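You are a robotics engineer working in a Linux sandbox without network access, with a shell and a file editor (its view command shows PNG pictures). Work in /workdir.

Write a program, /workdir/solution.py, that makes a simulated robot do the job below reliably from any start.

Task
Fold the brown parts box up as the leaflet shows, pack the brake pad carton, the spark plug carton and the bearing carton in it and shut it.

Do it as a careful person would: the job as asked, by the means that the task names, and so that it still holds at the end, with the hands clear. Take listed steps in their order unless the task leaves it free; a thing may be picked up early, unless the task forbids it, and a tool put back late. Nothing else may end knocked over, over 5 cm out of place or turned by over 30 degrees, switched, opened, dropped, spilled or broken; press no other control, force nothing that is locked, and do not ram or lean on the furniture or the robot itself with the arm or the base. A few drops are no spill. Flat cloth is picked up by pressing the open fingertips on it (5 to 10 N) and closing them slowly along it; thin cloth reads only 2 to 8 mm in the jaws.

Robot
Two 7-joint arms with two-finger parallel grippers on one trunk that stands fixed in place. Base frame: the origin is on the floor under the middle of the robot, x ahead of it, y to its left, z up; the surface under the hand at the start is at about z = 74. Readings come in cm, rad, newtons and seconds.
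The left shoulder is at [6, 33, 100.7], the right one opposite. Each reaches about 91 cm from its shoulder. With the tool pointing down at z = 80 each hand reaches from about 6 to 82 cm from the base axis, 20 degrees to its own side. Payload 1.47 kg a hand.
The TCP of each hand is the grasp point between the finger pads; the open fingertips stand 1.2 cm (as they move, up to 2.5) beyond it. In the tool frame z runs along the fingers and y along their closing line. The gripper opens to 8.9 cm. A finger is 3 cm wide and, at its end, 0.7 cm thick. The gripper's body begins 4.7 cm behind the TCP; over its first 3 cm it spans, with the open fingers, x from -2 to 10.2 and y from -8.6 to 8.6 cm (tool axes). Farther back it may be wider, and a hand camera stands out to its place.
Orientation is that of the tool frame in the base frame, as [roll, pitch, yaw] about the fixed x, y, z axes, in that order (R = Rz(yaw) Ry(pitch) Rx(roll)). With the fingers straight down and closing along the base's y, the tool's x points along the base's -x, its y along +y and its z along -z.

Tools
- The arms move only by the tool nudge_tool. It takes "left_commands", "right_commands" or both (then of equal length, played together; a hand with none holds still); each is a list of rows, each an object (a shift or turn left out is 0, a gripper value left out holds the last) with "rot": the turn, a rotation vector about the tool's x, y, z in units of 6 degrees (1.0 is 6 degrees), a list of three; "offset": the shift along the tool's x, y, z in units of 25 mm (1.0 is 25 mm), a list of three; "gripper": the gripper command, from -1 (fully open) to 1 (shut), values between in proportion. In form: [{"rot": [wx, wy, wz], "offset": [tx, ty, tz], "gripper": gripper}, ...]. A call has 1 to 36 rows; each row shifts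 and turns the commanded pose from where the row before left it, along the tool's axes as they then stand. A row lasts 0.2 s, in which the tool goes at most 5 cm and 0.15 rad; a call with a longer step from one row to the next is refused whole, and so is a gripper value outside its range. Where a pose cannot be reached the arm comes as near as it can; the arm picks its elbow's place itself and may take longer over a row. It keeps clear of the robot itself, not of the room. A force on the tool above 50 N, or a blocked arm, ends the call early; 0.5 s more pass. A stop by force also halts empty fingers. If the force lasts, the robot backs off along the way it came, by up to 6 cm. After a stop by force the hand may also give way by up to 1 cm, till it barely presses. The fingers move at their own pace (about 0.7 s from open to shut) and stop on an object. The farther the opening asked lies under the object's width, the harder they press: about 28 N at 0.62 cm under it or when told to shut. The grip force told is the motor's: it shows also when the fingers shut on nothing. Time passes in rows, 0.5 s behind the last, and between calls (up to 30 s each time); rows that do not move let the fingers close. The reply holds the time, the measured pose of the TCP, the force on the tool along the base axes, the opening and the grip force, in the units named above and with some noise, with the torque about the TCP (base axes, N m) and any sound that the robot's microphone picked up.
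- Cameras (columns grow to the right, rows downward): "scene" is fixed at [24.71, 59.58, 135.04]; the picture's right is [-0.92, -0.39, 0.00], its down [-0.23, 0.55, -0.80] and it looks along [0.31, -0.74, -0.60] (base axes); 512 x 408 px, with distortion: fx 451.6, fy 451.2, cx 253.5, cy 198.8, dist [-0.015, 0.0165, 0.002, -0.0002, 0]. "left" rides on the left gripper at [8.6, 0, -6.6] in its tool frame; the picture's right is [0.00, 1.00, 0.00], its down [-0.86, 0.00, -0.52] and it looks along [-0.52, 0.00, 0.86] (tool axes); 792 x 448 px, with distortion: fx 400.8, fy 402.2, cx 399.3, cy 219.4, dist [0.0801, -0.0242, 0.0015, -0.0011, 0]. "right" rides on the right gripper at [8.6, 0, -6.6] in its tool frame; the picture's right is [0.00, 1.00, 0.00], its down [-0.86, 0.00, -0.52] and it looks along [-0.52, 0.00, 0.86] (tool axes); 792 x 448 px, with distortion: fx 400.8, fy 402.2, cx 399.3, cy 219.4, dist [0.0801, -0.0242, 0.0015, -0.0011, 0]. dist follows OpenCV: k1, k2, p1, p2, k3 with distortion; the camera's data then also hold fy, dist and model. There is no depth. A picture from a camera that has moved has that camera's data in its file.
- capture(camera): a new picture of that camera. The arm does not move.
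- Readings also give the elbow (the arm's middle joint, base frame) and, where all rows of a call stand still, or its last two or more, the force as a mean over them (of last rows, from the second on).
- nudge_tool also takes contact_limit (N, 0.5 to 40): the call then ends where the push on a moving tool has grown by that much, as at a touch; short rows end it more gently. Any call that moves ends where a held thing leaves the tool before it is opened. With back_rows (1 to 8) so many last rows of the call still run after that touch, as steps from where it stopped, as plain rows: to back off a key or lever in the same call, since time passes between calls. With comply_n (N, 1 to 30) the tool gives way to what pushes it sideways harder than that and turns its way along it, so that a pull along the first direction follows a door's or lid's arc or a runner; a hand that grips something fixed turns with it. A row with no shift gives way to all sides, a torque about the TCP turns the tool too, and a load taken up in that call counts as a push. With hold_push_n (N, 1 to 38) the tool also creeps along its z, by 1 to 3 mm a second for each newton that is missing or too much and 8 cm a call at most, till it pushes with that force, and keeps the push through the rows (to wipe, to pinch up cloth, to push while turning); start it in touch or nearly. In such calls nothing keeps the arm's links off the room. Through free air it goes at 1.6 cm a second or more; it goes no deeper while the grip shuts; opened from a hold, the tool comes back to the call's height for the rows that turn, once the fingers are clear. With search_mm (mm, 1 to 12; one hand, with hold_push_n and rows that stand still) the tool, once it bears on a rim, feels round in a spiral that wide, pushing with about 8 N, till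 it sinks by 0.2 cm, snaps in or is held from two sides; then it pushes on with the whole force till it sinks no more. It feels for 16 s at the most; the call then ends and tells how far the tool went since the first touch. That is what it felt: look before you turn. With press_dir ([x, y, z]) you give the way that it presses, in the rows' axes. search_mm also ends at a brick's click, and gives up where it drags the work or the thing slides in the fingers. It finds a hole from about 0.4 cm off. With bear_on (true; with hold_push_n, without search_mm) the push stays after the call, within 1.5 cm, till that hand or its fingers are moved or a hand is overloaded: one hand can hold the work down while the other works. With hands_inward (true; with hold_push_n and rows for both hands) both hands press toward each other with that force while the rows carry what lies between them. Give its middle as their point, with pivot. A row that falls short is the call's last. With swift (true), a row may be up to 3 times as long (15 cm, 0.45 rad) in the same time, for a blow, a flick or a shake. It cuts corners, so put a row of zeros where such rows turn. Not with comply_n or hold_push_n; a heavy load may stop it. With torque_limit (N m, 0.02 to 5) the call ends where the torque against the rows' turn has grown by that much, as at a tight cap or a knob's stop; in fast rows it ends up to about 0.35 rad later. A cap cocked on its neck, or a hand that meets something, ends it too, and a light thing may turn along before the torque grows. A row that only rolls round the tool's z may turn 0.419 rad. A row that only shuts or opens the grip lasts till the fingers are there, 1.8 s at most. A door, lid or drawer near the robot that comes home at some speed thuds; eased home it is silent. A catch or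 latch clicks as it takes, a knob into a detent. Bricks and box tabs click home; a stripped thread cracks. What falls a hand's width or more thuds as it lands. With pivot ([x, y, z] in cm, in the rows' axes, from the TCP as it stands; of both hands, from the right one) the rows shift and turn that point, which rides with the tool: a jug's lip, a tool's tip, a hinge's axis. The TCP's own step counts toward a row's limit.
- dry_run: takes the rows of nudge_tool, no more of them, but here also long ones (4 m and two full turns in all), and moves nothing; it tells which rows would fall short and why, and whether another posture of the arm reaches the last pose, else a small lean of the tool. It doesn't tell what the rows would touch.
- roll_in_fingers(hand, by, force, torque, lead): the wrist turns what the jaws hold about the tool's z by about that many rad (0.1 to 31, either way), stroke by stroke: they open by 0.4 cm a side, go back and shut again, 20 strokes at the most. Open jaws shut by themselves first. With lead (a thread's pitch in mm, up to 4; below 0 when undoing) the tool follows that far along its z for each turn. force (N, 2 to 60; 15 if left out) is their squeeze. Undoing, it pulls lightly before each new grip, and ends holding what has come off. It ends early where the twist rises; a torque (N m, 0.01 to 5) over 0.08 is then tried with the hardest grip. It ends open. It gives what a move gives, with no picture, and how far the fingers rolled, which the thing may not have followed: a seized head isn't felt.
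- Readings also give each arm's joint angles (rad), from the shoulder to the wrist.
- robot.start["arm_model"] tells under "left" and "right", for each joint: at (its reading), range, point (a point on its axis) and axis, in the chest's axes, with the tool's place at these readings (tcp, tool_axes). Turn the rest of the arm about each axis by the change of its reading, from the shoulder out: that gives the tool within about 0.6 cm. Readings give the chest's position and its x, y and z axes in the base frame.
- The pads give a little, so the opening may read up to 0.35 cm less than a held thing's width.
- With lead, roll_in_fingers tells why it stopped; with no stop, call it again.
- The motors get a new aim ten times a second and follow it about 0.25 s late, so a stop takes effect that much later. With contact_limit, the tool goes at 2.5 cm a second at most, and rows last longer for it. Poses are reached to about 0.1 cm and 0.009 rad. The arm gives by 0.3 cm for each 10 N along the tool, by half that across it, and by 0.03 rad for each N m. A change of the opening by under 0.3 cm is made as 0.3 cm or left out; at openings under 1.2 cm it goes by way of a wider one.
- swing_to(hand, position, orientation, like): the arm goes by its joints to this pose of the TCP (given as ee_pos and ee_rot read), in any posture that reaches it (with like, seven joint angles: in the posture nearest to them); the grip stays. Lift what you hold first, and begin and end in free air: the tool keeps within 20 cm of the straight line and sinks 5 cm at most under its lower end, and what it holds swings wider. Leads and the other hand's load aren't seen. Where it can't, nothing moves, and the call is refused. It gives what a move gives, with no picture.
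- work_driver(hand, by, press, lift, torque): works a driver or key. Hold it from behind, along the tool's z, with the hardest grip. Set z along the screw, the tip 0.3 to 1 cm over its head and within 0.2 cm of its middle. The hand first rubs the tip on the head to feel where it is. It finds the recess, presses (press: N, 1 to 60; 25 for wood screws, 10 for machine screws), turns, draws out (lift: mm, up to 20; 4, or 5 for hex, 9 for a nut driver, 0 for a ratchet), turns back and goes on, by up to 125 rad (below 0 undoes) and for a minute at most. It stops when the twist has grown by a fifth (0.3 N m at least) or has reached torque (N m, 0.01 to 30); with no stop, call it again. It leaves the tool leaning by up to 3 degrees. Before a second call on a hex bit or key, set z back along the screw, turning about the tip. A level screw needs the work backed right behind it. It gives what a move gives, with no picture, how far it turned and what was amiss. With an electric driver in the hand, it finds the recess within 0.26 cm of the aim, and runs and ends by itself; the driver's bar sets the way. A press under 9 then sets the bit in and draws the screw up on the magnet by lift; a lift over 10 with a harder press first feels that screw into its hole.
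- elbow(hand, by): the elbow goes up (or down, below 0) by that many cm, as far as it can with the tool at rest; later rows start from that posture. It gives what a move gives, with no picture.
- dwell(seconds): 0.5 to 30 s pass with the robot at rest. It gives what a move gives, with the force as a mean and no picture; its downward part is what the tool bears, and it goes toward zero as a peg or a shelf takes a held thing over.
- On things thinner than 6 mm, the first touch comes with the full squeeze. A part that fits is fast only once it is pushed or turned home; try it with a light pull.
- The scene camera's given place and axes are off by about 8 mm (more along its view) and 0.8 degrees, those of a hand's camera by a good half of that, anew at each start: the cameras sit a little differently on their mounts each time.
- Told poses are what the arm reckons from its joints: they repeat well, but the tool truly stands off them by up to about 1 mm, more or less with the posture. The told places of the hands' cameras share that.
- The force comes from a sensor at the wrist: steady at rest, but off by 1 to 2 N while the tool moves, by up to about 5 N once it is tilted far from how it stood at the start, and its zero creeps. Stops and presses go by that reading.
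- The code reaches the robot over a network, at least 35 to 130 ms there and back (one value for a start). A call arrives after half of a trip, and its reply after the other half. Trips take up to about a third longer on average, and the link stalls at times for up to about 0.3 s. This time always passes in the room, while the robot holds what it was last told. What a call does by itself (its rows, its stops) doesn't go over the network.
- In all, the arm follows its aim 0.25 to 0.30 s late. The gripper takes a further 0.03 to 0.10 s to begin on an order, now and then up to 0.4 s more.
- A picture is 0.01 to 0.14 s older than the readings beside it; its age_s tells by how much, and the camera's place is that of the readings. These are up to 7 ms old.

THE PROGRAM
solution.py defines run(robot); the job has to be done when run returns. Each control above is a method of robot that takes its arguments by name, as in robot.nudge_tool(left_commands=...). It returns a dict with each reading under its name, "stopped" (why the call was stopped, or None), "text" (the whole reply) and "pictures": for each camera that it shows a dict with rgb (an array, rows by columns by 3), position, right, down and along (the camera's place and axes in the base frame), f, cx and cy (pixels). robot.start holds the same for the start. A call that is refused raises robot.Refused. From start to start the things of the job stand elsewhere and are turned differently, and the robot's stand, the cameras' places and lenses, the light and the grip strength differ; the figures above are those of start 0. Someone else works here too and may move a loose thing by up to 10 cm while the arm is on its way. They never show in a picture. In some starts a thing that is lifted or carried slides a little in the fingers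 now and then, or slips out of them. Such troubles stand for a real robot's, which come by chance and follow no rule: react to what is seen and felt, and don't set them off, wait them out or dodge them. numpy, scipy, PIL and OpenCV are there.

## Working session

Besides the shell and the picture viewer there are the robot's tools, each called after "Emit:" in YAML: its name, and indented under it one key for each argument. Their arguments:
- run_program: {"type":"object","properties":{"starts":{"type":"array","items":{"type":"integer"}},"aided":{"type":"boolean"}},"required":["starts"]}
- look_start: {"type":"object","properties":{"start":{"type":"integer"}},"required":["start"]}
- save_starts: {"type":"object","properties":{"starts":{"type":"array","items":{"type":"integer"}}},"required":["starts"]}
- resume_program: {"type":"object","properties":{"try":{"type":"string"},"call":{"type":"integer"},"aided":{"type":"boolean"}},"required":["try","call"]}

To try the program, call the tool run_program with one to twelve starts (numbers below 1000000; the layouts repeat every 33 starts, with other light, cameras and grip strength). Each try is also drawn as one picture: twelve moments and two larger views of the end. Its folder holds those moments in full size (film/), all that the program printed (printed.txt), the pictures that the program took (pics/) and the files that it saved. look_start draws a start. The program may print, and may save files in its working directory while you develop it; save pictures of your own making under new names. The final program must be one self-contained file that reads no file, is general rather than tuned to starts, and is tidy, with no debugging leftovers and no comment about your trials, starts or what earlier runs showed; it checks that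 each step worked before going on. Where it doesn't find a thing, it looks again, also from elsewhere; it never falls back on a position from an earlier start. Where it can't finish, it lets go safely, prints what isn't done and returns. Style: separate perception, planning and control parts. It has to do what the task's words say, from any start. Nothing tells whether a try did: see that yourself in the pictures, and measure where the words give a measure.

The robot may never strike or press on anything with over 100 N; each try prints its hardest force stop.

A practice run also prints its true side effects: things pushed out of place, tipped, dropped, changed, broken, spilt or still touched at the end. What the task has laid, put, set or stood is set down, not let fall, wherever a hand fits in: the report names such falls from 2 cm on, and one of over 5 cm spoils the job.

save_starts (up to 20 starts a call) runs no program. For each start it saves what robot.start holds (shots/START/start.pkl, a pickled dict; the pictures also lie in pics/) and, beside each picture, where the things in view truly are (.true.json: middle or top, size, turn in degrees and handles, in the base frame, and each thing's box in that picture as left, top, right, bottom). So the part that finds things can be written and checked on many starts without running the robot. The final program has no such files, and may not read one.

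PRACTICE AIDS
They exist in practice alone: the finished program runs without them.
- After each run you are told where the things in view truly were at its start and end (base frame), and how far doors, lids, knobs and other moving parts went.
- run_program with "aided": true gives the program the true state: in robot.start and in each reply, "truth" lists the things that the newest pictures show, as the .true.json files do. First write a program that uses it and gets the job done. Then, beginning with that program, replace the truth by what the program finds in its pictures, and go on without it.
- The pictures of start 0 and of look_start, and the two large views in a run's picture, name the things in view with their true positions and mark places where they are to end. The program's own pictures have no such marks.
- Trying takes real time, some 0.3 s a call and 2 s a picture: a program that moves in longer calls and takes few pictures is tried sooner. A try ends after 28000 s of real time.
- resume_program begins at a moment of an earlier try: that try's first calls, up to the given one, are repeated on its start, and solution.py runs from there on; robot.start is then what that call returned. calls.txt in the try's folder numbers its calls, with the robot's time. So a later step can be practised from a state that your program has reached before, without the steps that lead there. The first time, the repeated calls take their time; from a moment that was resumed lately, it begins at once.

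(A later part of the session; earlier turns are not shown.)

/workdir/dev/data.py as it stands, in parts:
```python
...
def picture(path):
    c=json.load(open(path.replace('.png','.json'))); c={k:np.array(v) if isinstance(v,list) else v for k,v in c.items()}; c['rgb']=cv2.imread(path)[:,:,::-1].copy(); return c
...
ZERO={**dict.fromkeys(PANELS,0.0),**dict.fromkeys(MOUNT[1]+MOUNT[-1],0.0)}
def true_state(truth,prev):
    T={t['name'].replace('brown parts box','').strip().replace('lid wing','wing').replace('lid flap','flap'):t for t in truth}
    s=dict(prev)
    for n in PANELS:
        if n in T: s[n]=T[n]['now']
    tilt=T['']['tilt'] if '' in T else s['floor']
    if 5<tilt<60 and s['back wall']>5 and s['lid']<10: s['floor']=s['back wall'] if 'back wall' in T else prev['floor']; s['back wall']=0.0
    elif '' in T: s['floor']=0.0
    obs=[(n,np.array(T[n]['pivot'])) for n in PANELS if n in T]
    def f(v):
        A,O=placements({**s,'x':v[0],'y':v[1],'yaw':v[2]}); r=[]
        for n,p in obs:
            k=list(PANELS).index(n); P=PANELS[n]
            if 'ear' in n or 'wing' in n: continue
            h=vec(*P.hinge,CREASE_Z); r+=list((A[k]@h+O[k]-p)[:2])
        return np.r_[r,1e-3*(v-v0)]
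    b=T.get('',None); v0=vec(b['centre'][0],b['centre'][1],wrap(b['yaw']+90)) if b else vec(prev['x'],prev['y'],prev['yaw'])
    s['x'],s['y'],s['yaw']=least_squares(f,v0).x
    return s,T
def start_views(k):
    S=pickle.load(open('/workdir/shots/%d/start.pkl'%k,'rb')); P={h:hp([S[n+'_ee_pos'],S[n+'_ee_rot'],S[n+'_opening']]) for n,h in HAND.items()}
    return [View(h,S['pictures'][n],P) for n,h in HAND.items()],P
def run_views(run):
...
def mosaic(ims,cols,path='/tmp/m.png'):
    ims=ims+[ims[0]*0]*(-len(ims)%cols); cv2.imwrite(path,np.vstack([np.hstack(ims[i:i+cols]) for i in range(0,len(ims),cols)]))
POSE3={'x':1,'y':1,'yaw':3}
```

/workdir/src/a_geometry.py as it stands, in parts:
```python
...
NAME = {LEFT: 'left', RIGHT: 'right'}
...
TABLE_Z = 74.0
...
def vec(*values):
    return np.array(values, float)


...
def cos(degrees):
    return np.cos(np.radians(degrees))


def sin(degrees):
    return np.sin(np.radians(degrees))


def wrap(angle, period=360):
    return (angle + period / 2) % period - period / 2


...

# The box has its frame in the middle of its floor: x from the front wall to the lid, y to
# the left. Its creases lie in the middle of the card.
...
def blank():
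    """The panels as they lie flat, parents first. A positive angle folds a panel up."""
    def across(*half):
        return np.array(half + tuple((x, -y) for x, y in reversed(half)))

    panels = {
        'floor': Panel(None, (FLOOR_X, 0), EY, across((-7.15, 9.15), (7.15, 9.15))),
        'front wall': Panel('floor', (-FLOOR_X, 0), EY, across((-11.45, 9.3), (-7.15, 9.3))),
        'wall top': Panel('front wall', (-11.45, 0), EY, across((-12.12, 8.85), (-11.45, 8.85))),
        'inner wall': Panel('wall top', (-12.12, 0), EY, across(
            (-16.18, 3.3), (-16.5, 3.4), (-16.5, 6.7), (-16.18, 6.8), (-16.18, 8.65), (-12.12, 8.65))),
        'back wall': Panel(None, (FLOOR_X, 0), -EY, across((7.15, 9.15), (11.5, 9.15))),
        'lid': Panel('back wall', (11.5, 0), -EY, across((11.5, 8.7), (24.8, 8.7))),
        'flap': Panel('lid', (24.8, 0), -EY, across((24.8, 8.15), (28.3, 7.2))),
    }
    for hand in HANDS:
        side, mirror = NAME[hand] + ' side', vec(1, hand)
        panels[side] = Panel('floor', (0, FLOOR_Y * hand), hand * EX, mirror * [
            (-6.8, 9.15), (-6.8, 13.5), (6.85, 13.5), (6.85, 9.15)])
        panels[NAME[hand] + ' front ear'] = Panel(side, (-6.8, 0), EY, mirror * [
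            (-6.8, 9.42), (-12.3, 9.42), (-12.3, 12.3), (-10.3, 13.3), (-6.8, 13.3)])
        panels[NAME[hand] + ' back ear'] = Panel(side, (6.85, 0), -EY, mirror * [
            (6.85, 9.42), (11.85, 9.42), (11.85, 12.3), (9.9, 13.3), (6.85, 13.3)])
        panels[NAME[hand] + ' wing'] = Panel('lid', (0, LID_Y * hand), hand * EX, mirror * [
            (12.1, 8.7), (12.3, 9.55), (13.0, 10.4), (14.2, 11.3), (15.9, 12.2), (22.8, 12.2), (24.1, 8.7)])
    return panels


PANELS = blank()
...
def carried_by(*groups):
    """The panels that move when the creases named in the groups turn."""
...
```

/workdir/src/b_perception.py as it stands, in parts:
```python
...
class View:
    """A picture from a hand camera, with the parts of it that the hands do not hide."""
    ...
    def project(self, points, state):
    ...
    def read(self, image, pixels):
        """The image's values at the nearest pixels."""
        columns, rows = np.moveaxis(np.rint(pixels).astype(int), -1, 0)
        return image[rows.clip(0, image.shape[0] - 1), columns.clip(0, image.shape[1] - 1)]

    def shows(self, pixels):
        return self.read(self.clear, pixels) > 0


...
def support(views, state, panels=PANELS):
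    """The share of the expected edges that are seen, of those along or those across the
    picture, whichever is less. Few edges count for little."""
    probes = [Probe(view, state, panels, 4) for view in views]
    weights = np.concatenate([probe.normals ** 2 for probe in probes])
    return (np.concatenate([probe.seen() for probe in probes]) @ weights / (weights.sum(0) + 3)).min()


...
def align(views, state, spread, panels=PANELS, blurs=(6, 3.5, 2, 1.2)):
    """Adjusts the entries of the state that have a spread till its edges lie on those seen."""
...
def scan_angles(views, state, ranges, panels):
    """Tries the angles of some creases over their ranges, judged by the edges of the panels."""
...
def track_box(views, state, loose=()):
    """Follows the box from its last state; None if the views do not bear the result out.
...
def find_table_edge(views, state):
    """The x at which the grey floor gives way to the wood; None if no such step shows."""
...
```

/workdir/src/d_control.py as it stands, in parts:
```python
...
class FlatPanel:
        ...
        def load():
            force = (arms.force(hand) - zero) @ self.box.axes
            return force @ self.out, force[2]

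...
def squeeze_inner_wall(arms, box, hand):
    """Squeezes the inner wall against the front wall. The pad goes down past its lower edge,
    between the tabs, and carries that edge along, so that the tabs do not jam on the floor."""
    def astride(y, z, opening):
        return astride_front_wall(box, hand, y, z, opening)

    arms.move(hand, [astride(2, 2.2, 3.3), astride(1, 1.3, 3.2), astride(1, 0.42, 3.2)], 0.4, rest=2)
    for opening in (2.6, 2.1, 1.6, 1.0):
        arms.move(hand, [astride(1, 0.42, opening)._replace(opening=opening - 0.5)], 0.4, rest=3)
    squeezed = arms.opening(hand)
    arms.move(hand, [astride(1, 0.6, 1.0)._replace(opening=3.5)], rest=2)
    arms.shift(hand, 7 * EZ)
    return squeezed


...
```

View /tmp/m.png

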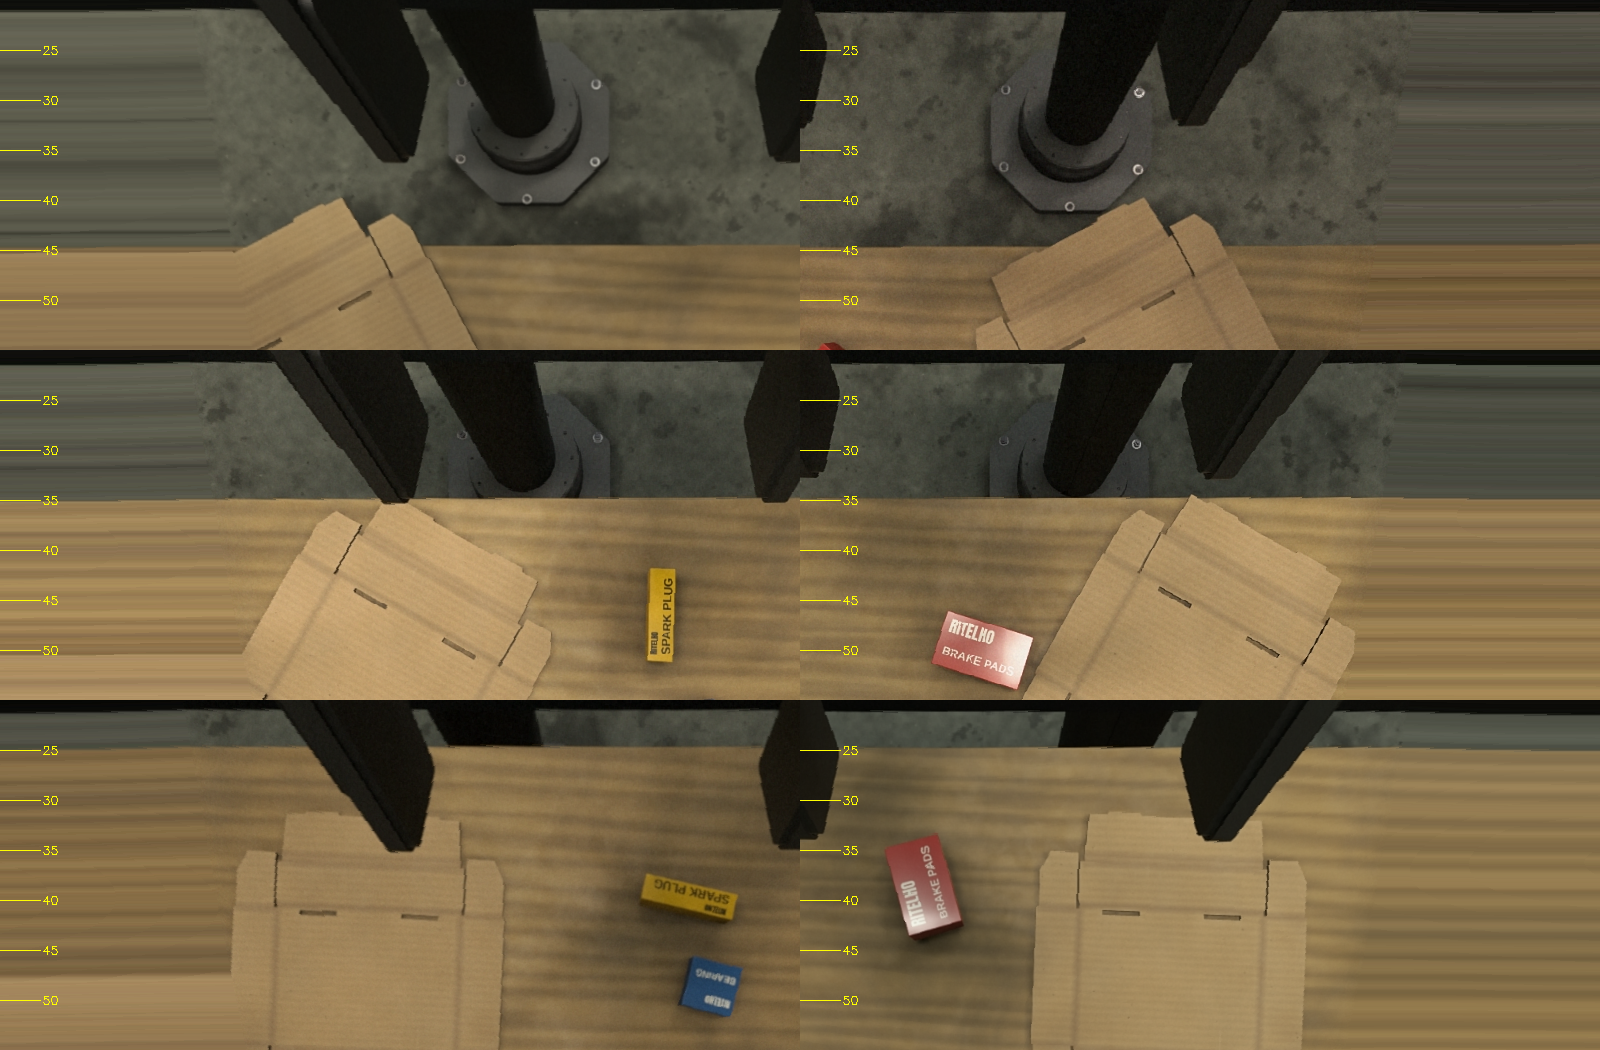

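```bash
cd /workdir && cat > /tmp/t5.py <<'E'
exec(open('/workdir/dev/data.py').read())
ims=[]
for k in range(20):
    S=pickle.load(open('/workdir/shots/%d/start.pkl'%k,'rb')); v=View(1,S['pictures']['scene'],{})
    xs,ys=np.arange(10,110,0.25),np.arange(-60,60,0.32); grid=np.stack(np.meshgrid(xs,ys,[TABLE_Z],indexing='ij'),-1)[:,:,0]
    p=v.project(grid,ZERO); im=(v.read(v.picture['rgb'][:,:,::-1],p)*v.shows(p)[...,None]).astype(np.uint8).copy()
    for x in range(20,110,10): cv2.line(im,(0,(x-10)*4),(20,(x-10)*4),(0,255,255)); cv2.putText(im,str(x),(22,(x-10)*4+4),0,.35,(0,255,255))
    e=find_table_edge([v],ZERO); cv2.putText(im,'%d: %.1f'%(k,e or 0),(150,14),0,.5,(255,255,255)); ims.append(im)
    T=json.load(open('/workdir/shots/%d/pics/000_scene.true.json'%k)); T=T['things'] if isinstance(T,dict) else T
    b=[t for t in T if t['name']=='brown parts box'][0]
    print(k,e and round(e,1),b['centre'][:2],wrap(b['yaw']+90),[(t['name'],t['centre'][:2]) for t in T if 'leaf' in t['name']])
mosaic(ims,5)
E
python3 /tmp/t5.py
```

```text
0 29.2 [50.7, -11.0] -11.0 []
1 28.6 [48.6, 14.8] -12.0 []
2 28.6 [56.1, -3.1] 5.0 []
3 28.8 [50.5, -0.3] 16.0 []
4 29.9 [52.6, -9.4] -37.0 []
5 None [52.8, -1.6] -30.0 []
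6 None [48.7, -8.4] 13.0 []
7 34.4 [58.1, 1.1] 10.0 []
8 35.1 [56.1, 3.0] 9.0 []
9 None [58.1, -5.7] 28.0 []
10 None [55.3, -9.1] -7.0 []
11 38.6 [59.6, -5.7] -26.0 []
12 None [48.0, -3.3] -2.0 []
13 29.3 [51.0, -12.4] -28.0 []
14 29.5 [45.5, -0.8] 33.0 []
15 29.1 [49.9, 2.0] -31.0 []
16 34.6 [51.1, 2.2] -26.0 []
17 None [47.6, -5.5] -22.0 []
18 28.3 [45.4, -8.1] -6.0 []
19 34.5 [57.1, -6.5] -9.0 []
```

View /tmp/m.png

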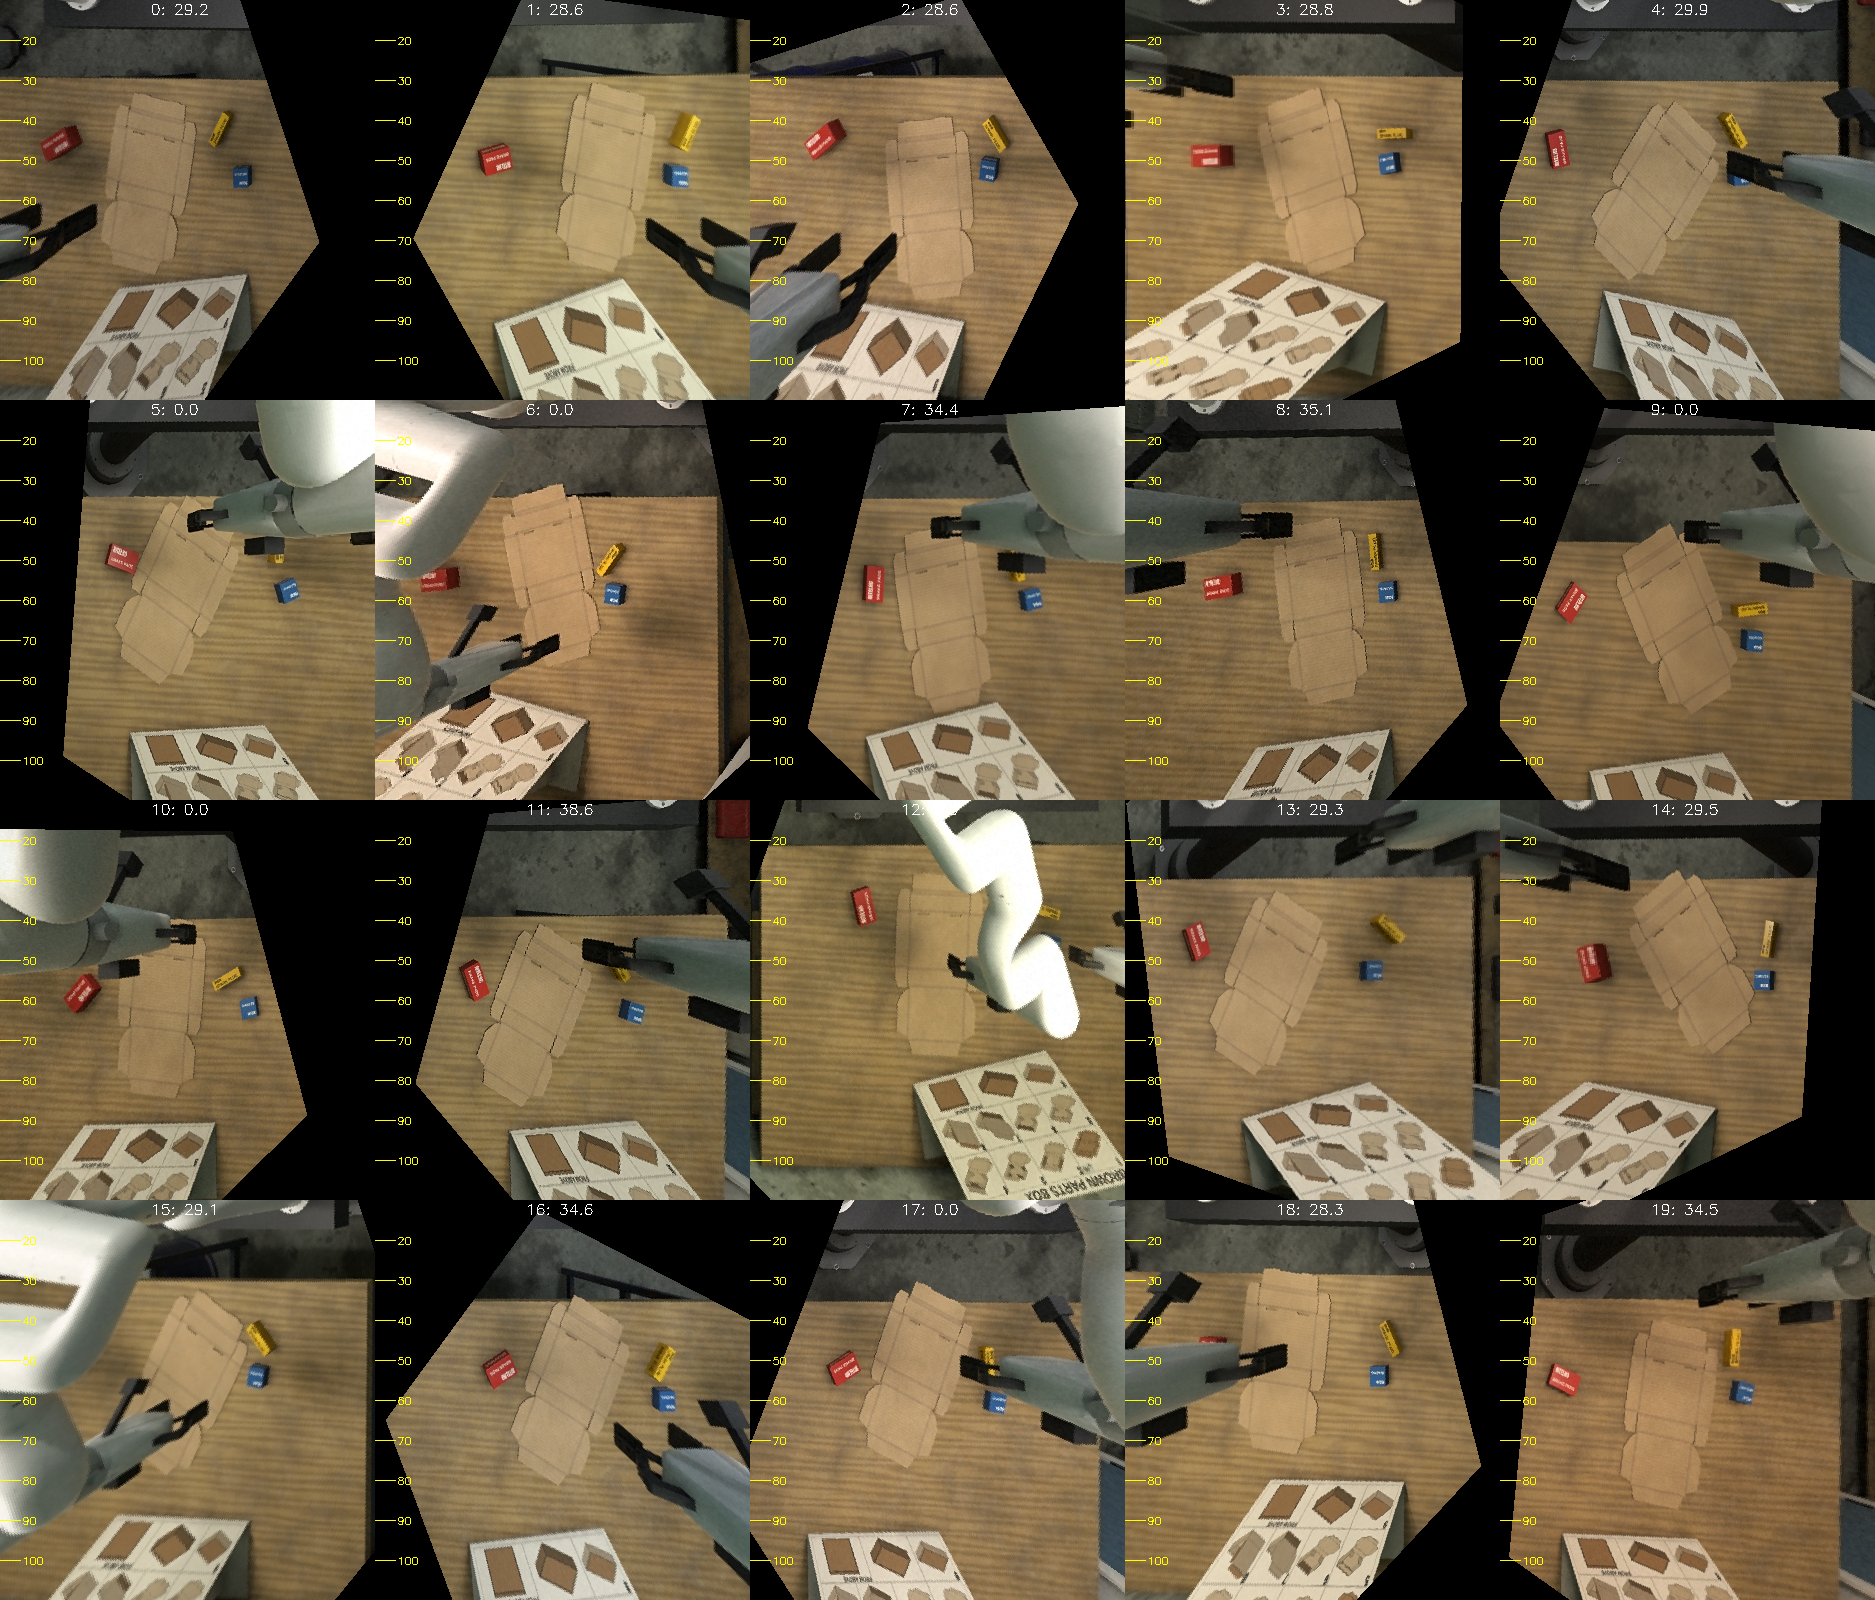

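```bash
cd /workdir && cat > /tmp/t6.py <<'E'
exec(open('/workdir/dev/data.py').read())
import time
run=sys.argv[1]; jolt=float(sys.argv[2]); sv,V=run_views(run); M=pickle.load(open('/tmp/mount_%s.pkl'%run,'rb'))
s={**V[4].true,**M}; rng=np.random.default_rng(1); prev=V[4]; stage=0
for i,v in enumerate(V):
    if i<6 or v.tag in('carton','inhand','rolled','squeezed'): continue
    n=NAME[v.hand]; loose=[]; close=v.poses[v.hand].position[2]<90
    if v.tag=='prised':
        name=n+(' wing' if s['floor']>5 else ' side')
        f=align([v],s,{'x':.3,'y':.3,'yaw':1},set(PANELS)-carried_by([name]))
        f=scan_angles([v],f,{name:(0,60)},carried_by([name])); print('  %d prised %s %.0f true %.0f'%(i,name,f[name],v.true[name])); continue
    if close: continue
    if v.tag=='side': loose=[{n+' side':(0,100)},{n+' front ear':(-50,20)},{n+' back ear':(-50,20)}] if prev.tag!='side' else []
    if v.tag in('ears1','ears2') and prev.tag!=v.tag: loose=[{n+' front ear':(-50,130)},{n+' back ear':(-50,130)}]
    if v.tag=='front' and prev.tag!=v.tag: loose=[{'front wall':(0,70)}]
    if v.tag=='pinched': loose=[{NAME[-v.hand]+' side':(70,100)}]
    if v.tag in('astride','locked') and prev.tag!=v.tag: loose=[{'front wall':(20,95)},{'wall top':(0,100),'inner wall':(0,110)}]
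    if v.tag=='reared': loose=[{'floor':(0,60)}]
    if v.tag=='wing': loose=[{n+' wing':(0,110)}]
    if v.tag=='lowered': s['back wall'],s['floor']=s['floor'],0; loose=[{'back wall':(5,60)}]
    if v.tag=='flap' and prev.tag!=v.tag: loose=[{'back wall':(5,50),'lid':(0,40)},{'flap':(0,110)}]
    if v.tag=='ajar': s['back wall']=90; loose=[{'lid':(0,100)}]
    if v.tag=='shut' and prev.tag!=v.tag: s['flap']=88; loose=[{'lid':(0,100)}]
    if v.tag=='dragged': s.update({k:v.true[k]+0.3 for k in POSE3})
    g=dict(s)
    if jolt:
        a=rng.uniform(0,360); r=rng.uniform(0,jolt); g['x']+=r*cos(a); g['y']+=r*sin(a); g['yaw']+=rng.uniform(-1.5,1.5)*jolt
    t0=time.time(); f=track_box([v],g,loose); prev=v; t=v.true
    if f is None: print(i,v.tag,n,'LOST'); s={**t,**M}; continue
    s=f; e=vec(*[s[k]-t[k] for k in POSE3]); bad={k.replace('right ','R').replace('left ','L'):(round(s[k]),round(t[k])) for k in PANELS if abs(s[k]-t[k])>4.5 and (k in v.T or k=='floor')}
    if bad or abs(e[:2]).max()>0.15 or abs(e[2])>0.5 or (loose and not jolt): print(i,v.tag,n,e,'%.2f'%support([v],s),str(bad).replace("'",''),'%.1fs'%(time.time()-t0))
    if abs(e[:2]).max()>1: s={**t,**M}
E
python3 /tmp/t6.py 035_start9 0 & python3 /tmp/t6.py 035_start5 0 > /tmp/o5; wait; echo; cat /tmp/o5
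```

```text
  9 prised left side 22 true 20
10 side left [-0.07 -0.05  0.18] 0.63 {} 0.3s
  14 prised right side 2 true 22
15 side right [-0.02 -0.12  0.23] 0.58 {} 0.3s
16 ears1 right [ 0.02 -0.06  0.22] 0.70 {} 0.3s
19 ears2 left [-0.06 -0.03  0.09] 0.68 {} 0.3s
20 front left [-0.09 -0.03  0.11] 0.66 {} 0.2s
22 pinched left [-0.07 -0.07  0.27] 0.67 {} 0.1s
25 astride left [-0.07 -0.04  0.13] 0.58 {wall top: (93, 98), inner wall: (19, 14), Lside: (66, 90), Lfront ear: (80, 90), Rfront ear: (83, 90)} 1.4s
27 locked left [-0.   -0.08  0.13] 0.54 {front wall: (100, 89), wall top: (7, 81), inner wall: (120, 98), Lside: (66, 90), Lfront ear: (82, 90)} 0.9s
28 locked right [ 0.01 -0.07  0.22] 0.53 {front wall: (100, 89), wall top: (7, 81), inner wall: (120, 98), Lside: (68, 90)} 0.7s
29 held right [ 0.02 -0.11  0.35] 0.55 {inner wall: (119, 98), Lside: (70, 90)} 0.1s
30 reared right [-0.01 -0.    0.16] 0.47 {wall top: (10, 81), Lside: (75, 90)} 0.4s
  31 prised right wing 25 true 26
32 wing right [ 0.04 -0.    0.09] 0.53 {wall top: (11, 81), Lside: (78, 90)} 0.7s
33 held left [-0.06 -0.2   0.46] 0.52 {wall top: (10, 81)} 0.6s
  34 prised left wing -11 true 29
35 wing left [-0.1  -0.13  0.36] 0.51 {wall top: (11, 81)} 0.6s
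36 lowered right [-0.04 -0.06  0.27] 0.58 {front wall: (100, 89), wall top: (11, 81), inner wall: (123, 98), Rfront ear: (81, 90)} 0.7s
37 flap right [-0.01 -0.1   0.16] 0.63 {front wall: (100, 89), wall top: (10, 81), inner wall: (122, 98), Rfront ear: (79, 90)} 1.6s
38 flap left [-0.07 -0.06  0.18] 0.54 {wall top: (10, 81), Rfront ear: (79, 90)} 0.8s
41 packing left [-0.08 -0.08  0.14] 0.56 {front wall: (100, 89), wall top: (10, 81), inner wall: (120, 98)} 0.1s
42 packed right [ 0.02 -0.09  0.18] 0.59 {wall top: (11, 81), Lfront ear: (95, 90), Rfront ear: (78, 90)} 0.1s
45 packing right [ 0.02 -0.09  0.18] 0.59 {wall top: (12, 81), Lfront ear: (95, 90), Rfront ear: (79, 90)} 0.1s
46 packed left [-0.08 -0.08  0.13] 0.58 {wall top: (13, 81), Lfront ear: (94, 90), Rfront ear: (78, 90)} 0.1s
49 packing right [ 0.01 -0.09  0.22] 0.59 {wall top: (13, 81), Rfront ear: (78, 90)} 0.1s
50 packed left [-0.05 -0.07  0.14] 0.58 {wall top: (14, 81), Rfront ear: (78, 90)} 0.1s
51 ajar left LOST
53 shut right [-0.02 -0.06  0.01] 0.53 {back wall: (21, 89), lid: (76, 92)} 0.7s
54 shut left [ 0.36 -0.04  0.6 ] 0.42 {back wall: (22, 87), lid: (76, 94), Rback ear: (85, 90)} 0.7s

  8 prised right side -6 true 21
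9 side right [0.   0.01 0.32] 0.69 {} 0.2s
  13 prised left side -15 true 22
14 side left [0.03 0.01 0.17] 0.64 {} 0.3s
15 ears1 left [ 0.03 -0.    0.23] 0.69 {} 0.3s
18 ears2 right [ 0.04 -0.01  0.25] 0.74 {} 0.3s
19 front right [ 0.03 -0.01  0.22] 0.74 {} 0.1s
21 pinched right [0.02 0.05 0.17] 0.73 {} 0.1s
24 astride right [0.02 0.03 0.26] 0.57 {wall top: (87, 98), inner wall: (25, 14), Lfront ear: (84, 90), Rside: (78, 90), Rfront ear: (79, 90)} 0.9s
26 locked right [ 0.06  0.1  -0.01] 0.61 {front wall: (99, 50), wall top: (98, 58), inner wall: (107, 42), Lside: (85, 79), Lfront ear: (85, 78)} 0.9s
27 locked left [ 0.03  0.05 -0.03] 0.61 {wall top: (97, 58), inner wall: (107, 42), Lfront ear: (89, 78), Rfront ear: (86, 80)} 0.1s
28 held left [ 0.05 -0.03  0.17] 0.65 {inner wall: (106, 42), Lfront ear: (94, 78)} 0.1s
29 reared left [ 0.06 -0.03  0.12] 0.41 {inner wall: (109, 42), Lfront ear: (94, 78)} 0.4s
  30 prised left wing 29 true 28
31 wing left [ 0.03 -0.04  0.28] 0.45 {inner wall: (113, 42), Lfront ear: (94, 78)} 0.7s
32 held right [0.12 0.06 0.13] 0.45 {inner wall: (112, 42), Rfront ear: (89, 79)} 0.7s
  33 prised right wing 26 true 24
34 wing right [ 0.1   0.09 -0.01] 0.43 {inner wall: (113, 42), Rfront ear: (90, 79)} 0.8s
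35 lowered left [ 0.14 -0.1   0.27] 0.54 {front wall: (110, 48), wall top: (104, 62), inner wall: (111, 44), Lfront ear: (94, 77), Rside: (79, 90)} 0.8s
36 flap left [ 0.01 -0.08  0.07] 0.56 {front wall: (112, 46), wall top: (103, 68), inner wall: (109, 46), Lfront ear: (96, 82), Rside: (79, 90), Rfront ear: (92, 86)} 2.0s
37 flap right [0.02 0.05 0.  ] 0.59 {inner wall: (108, 42), Lfront ear: (99, 77), Rfront ear: (87, 78)} 0.8s
40 packing left [-0.03  0.    0.09] 0.55 {Lfront ear: (101, 77), Rfront ear: (85, 78)} 0.8s
41 packed right [0.08 0.03 0.06] 0.60 {inner wall: (110, 42), Lfront ear: (105, 77), Rfront ear: (84, 78)} 0.1s
44 packing right [ 0.08  0.03 -0.  ] 0.61 {inner wall: (109, 42), Lfront ear: (105, 77), Rfront ear: (84, 78)} 0.1s
45 packed left [-0.   -0.    0.23] 0.60 {inner wall: (108, 42), Lfront ear: (104, 77), Rfront ear: (83, 78)} 0.1s
```

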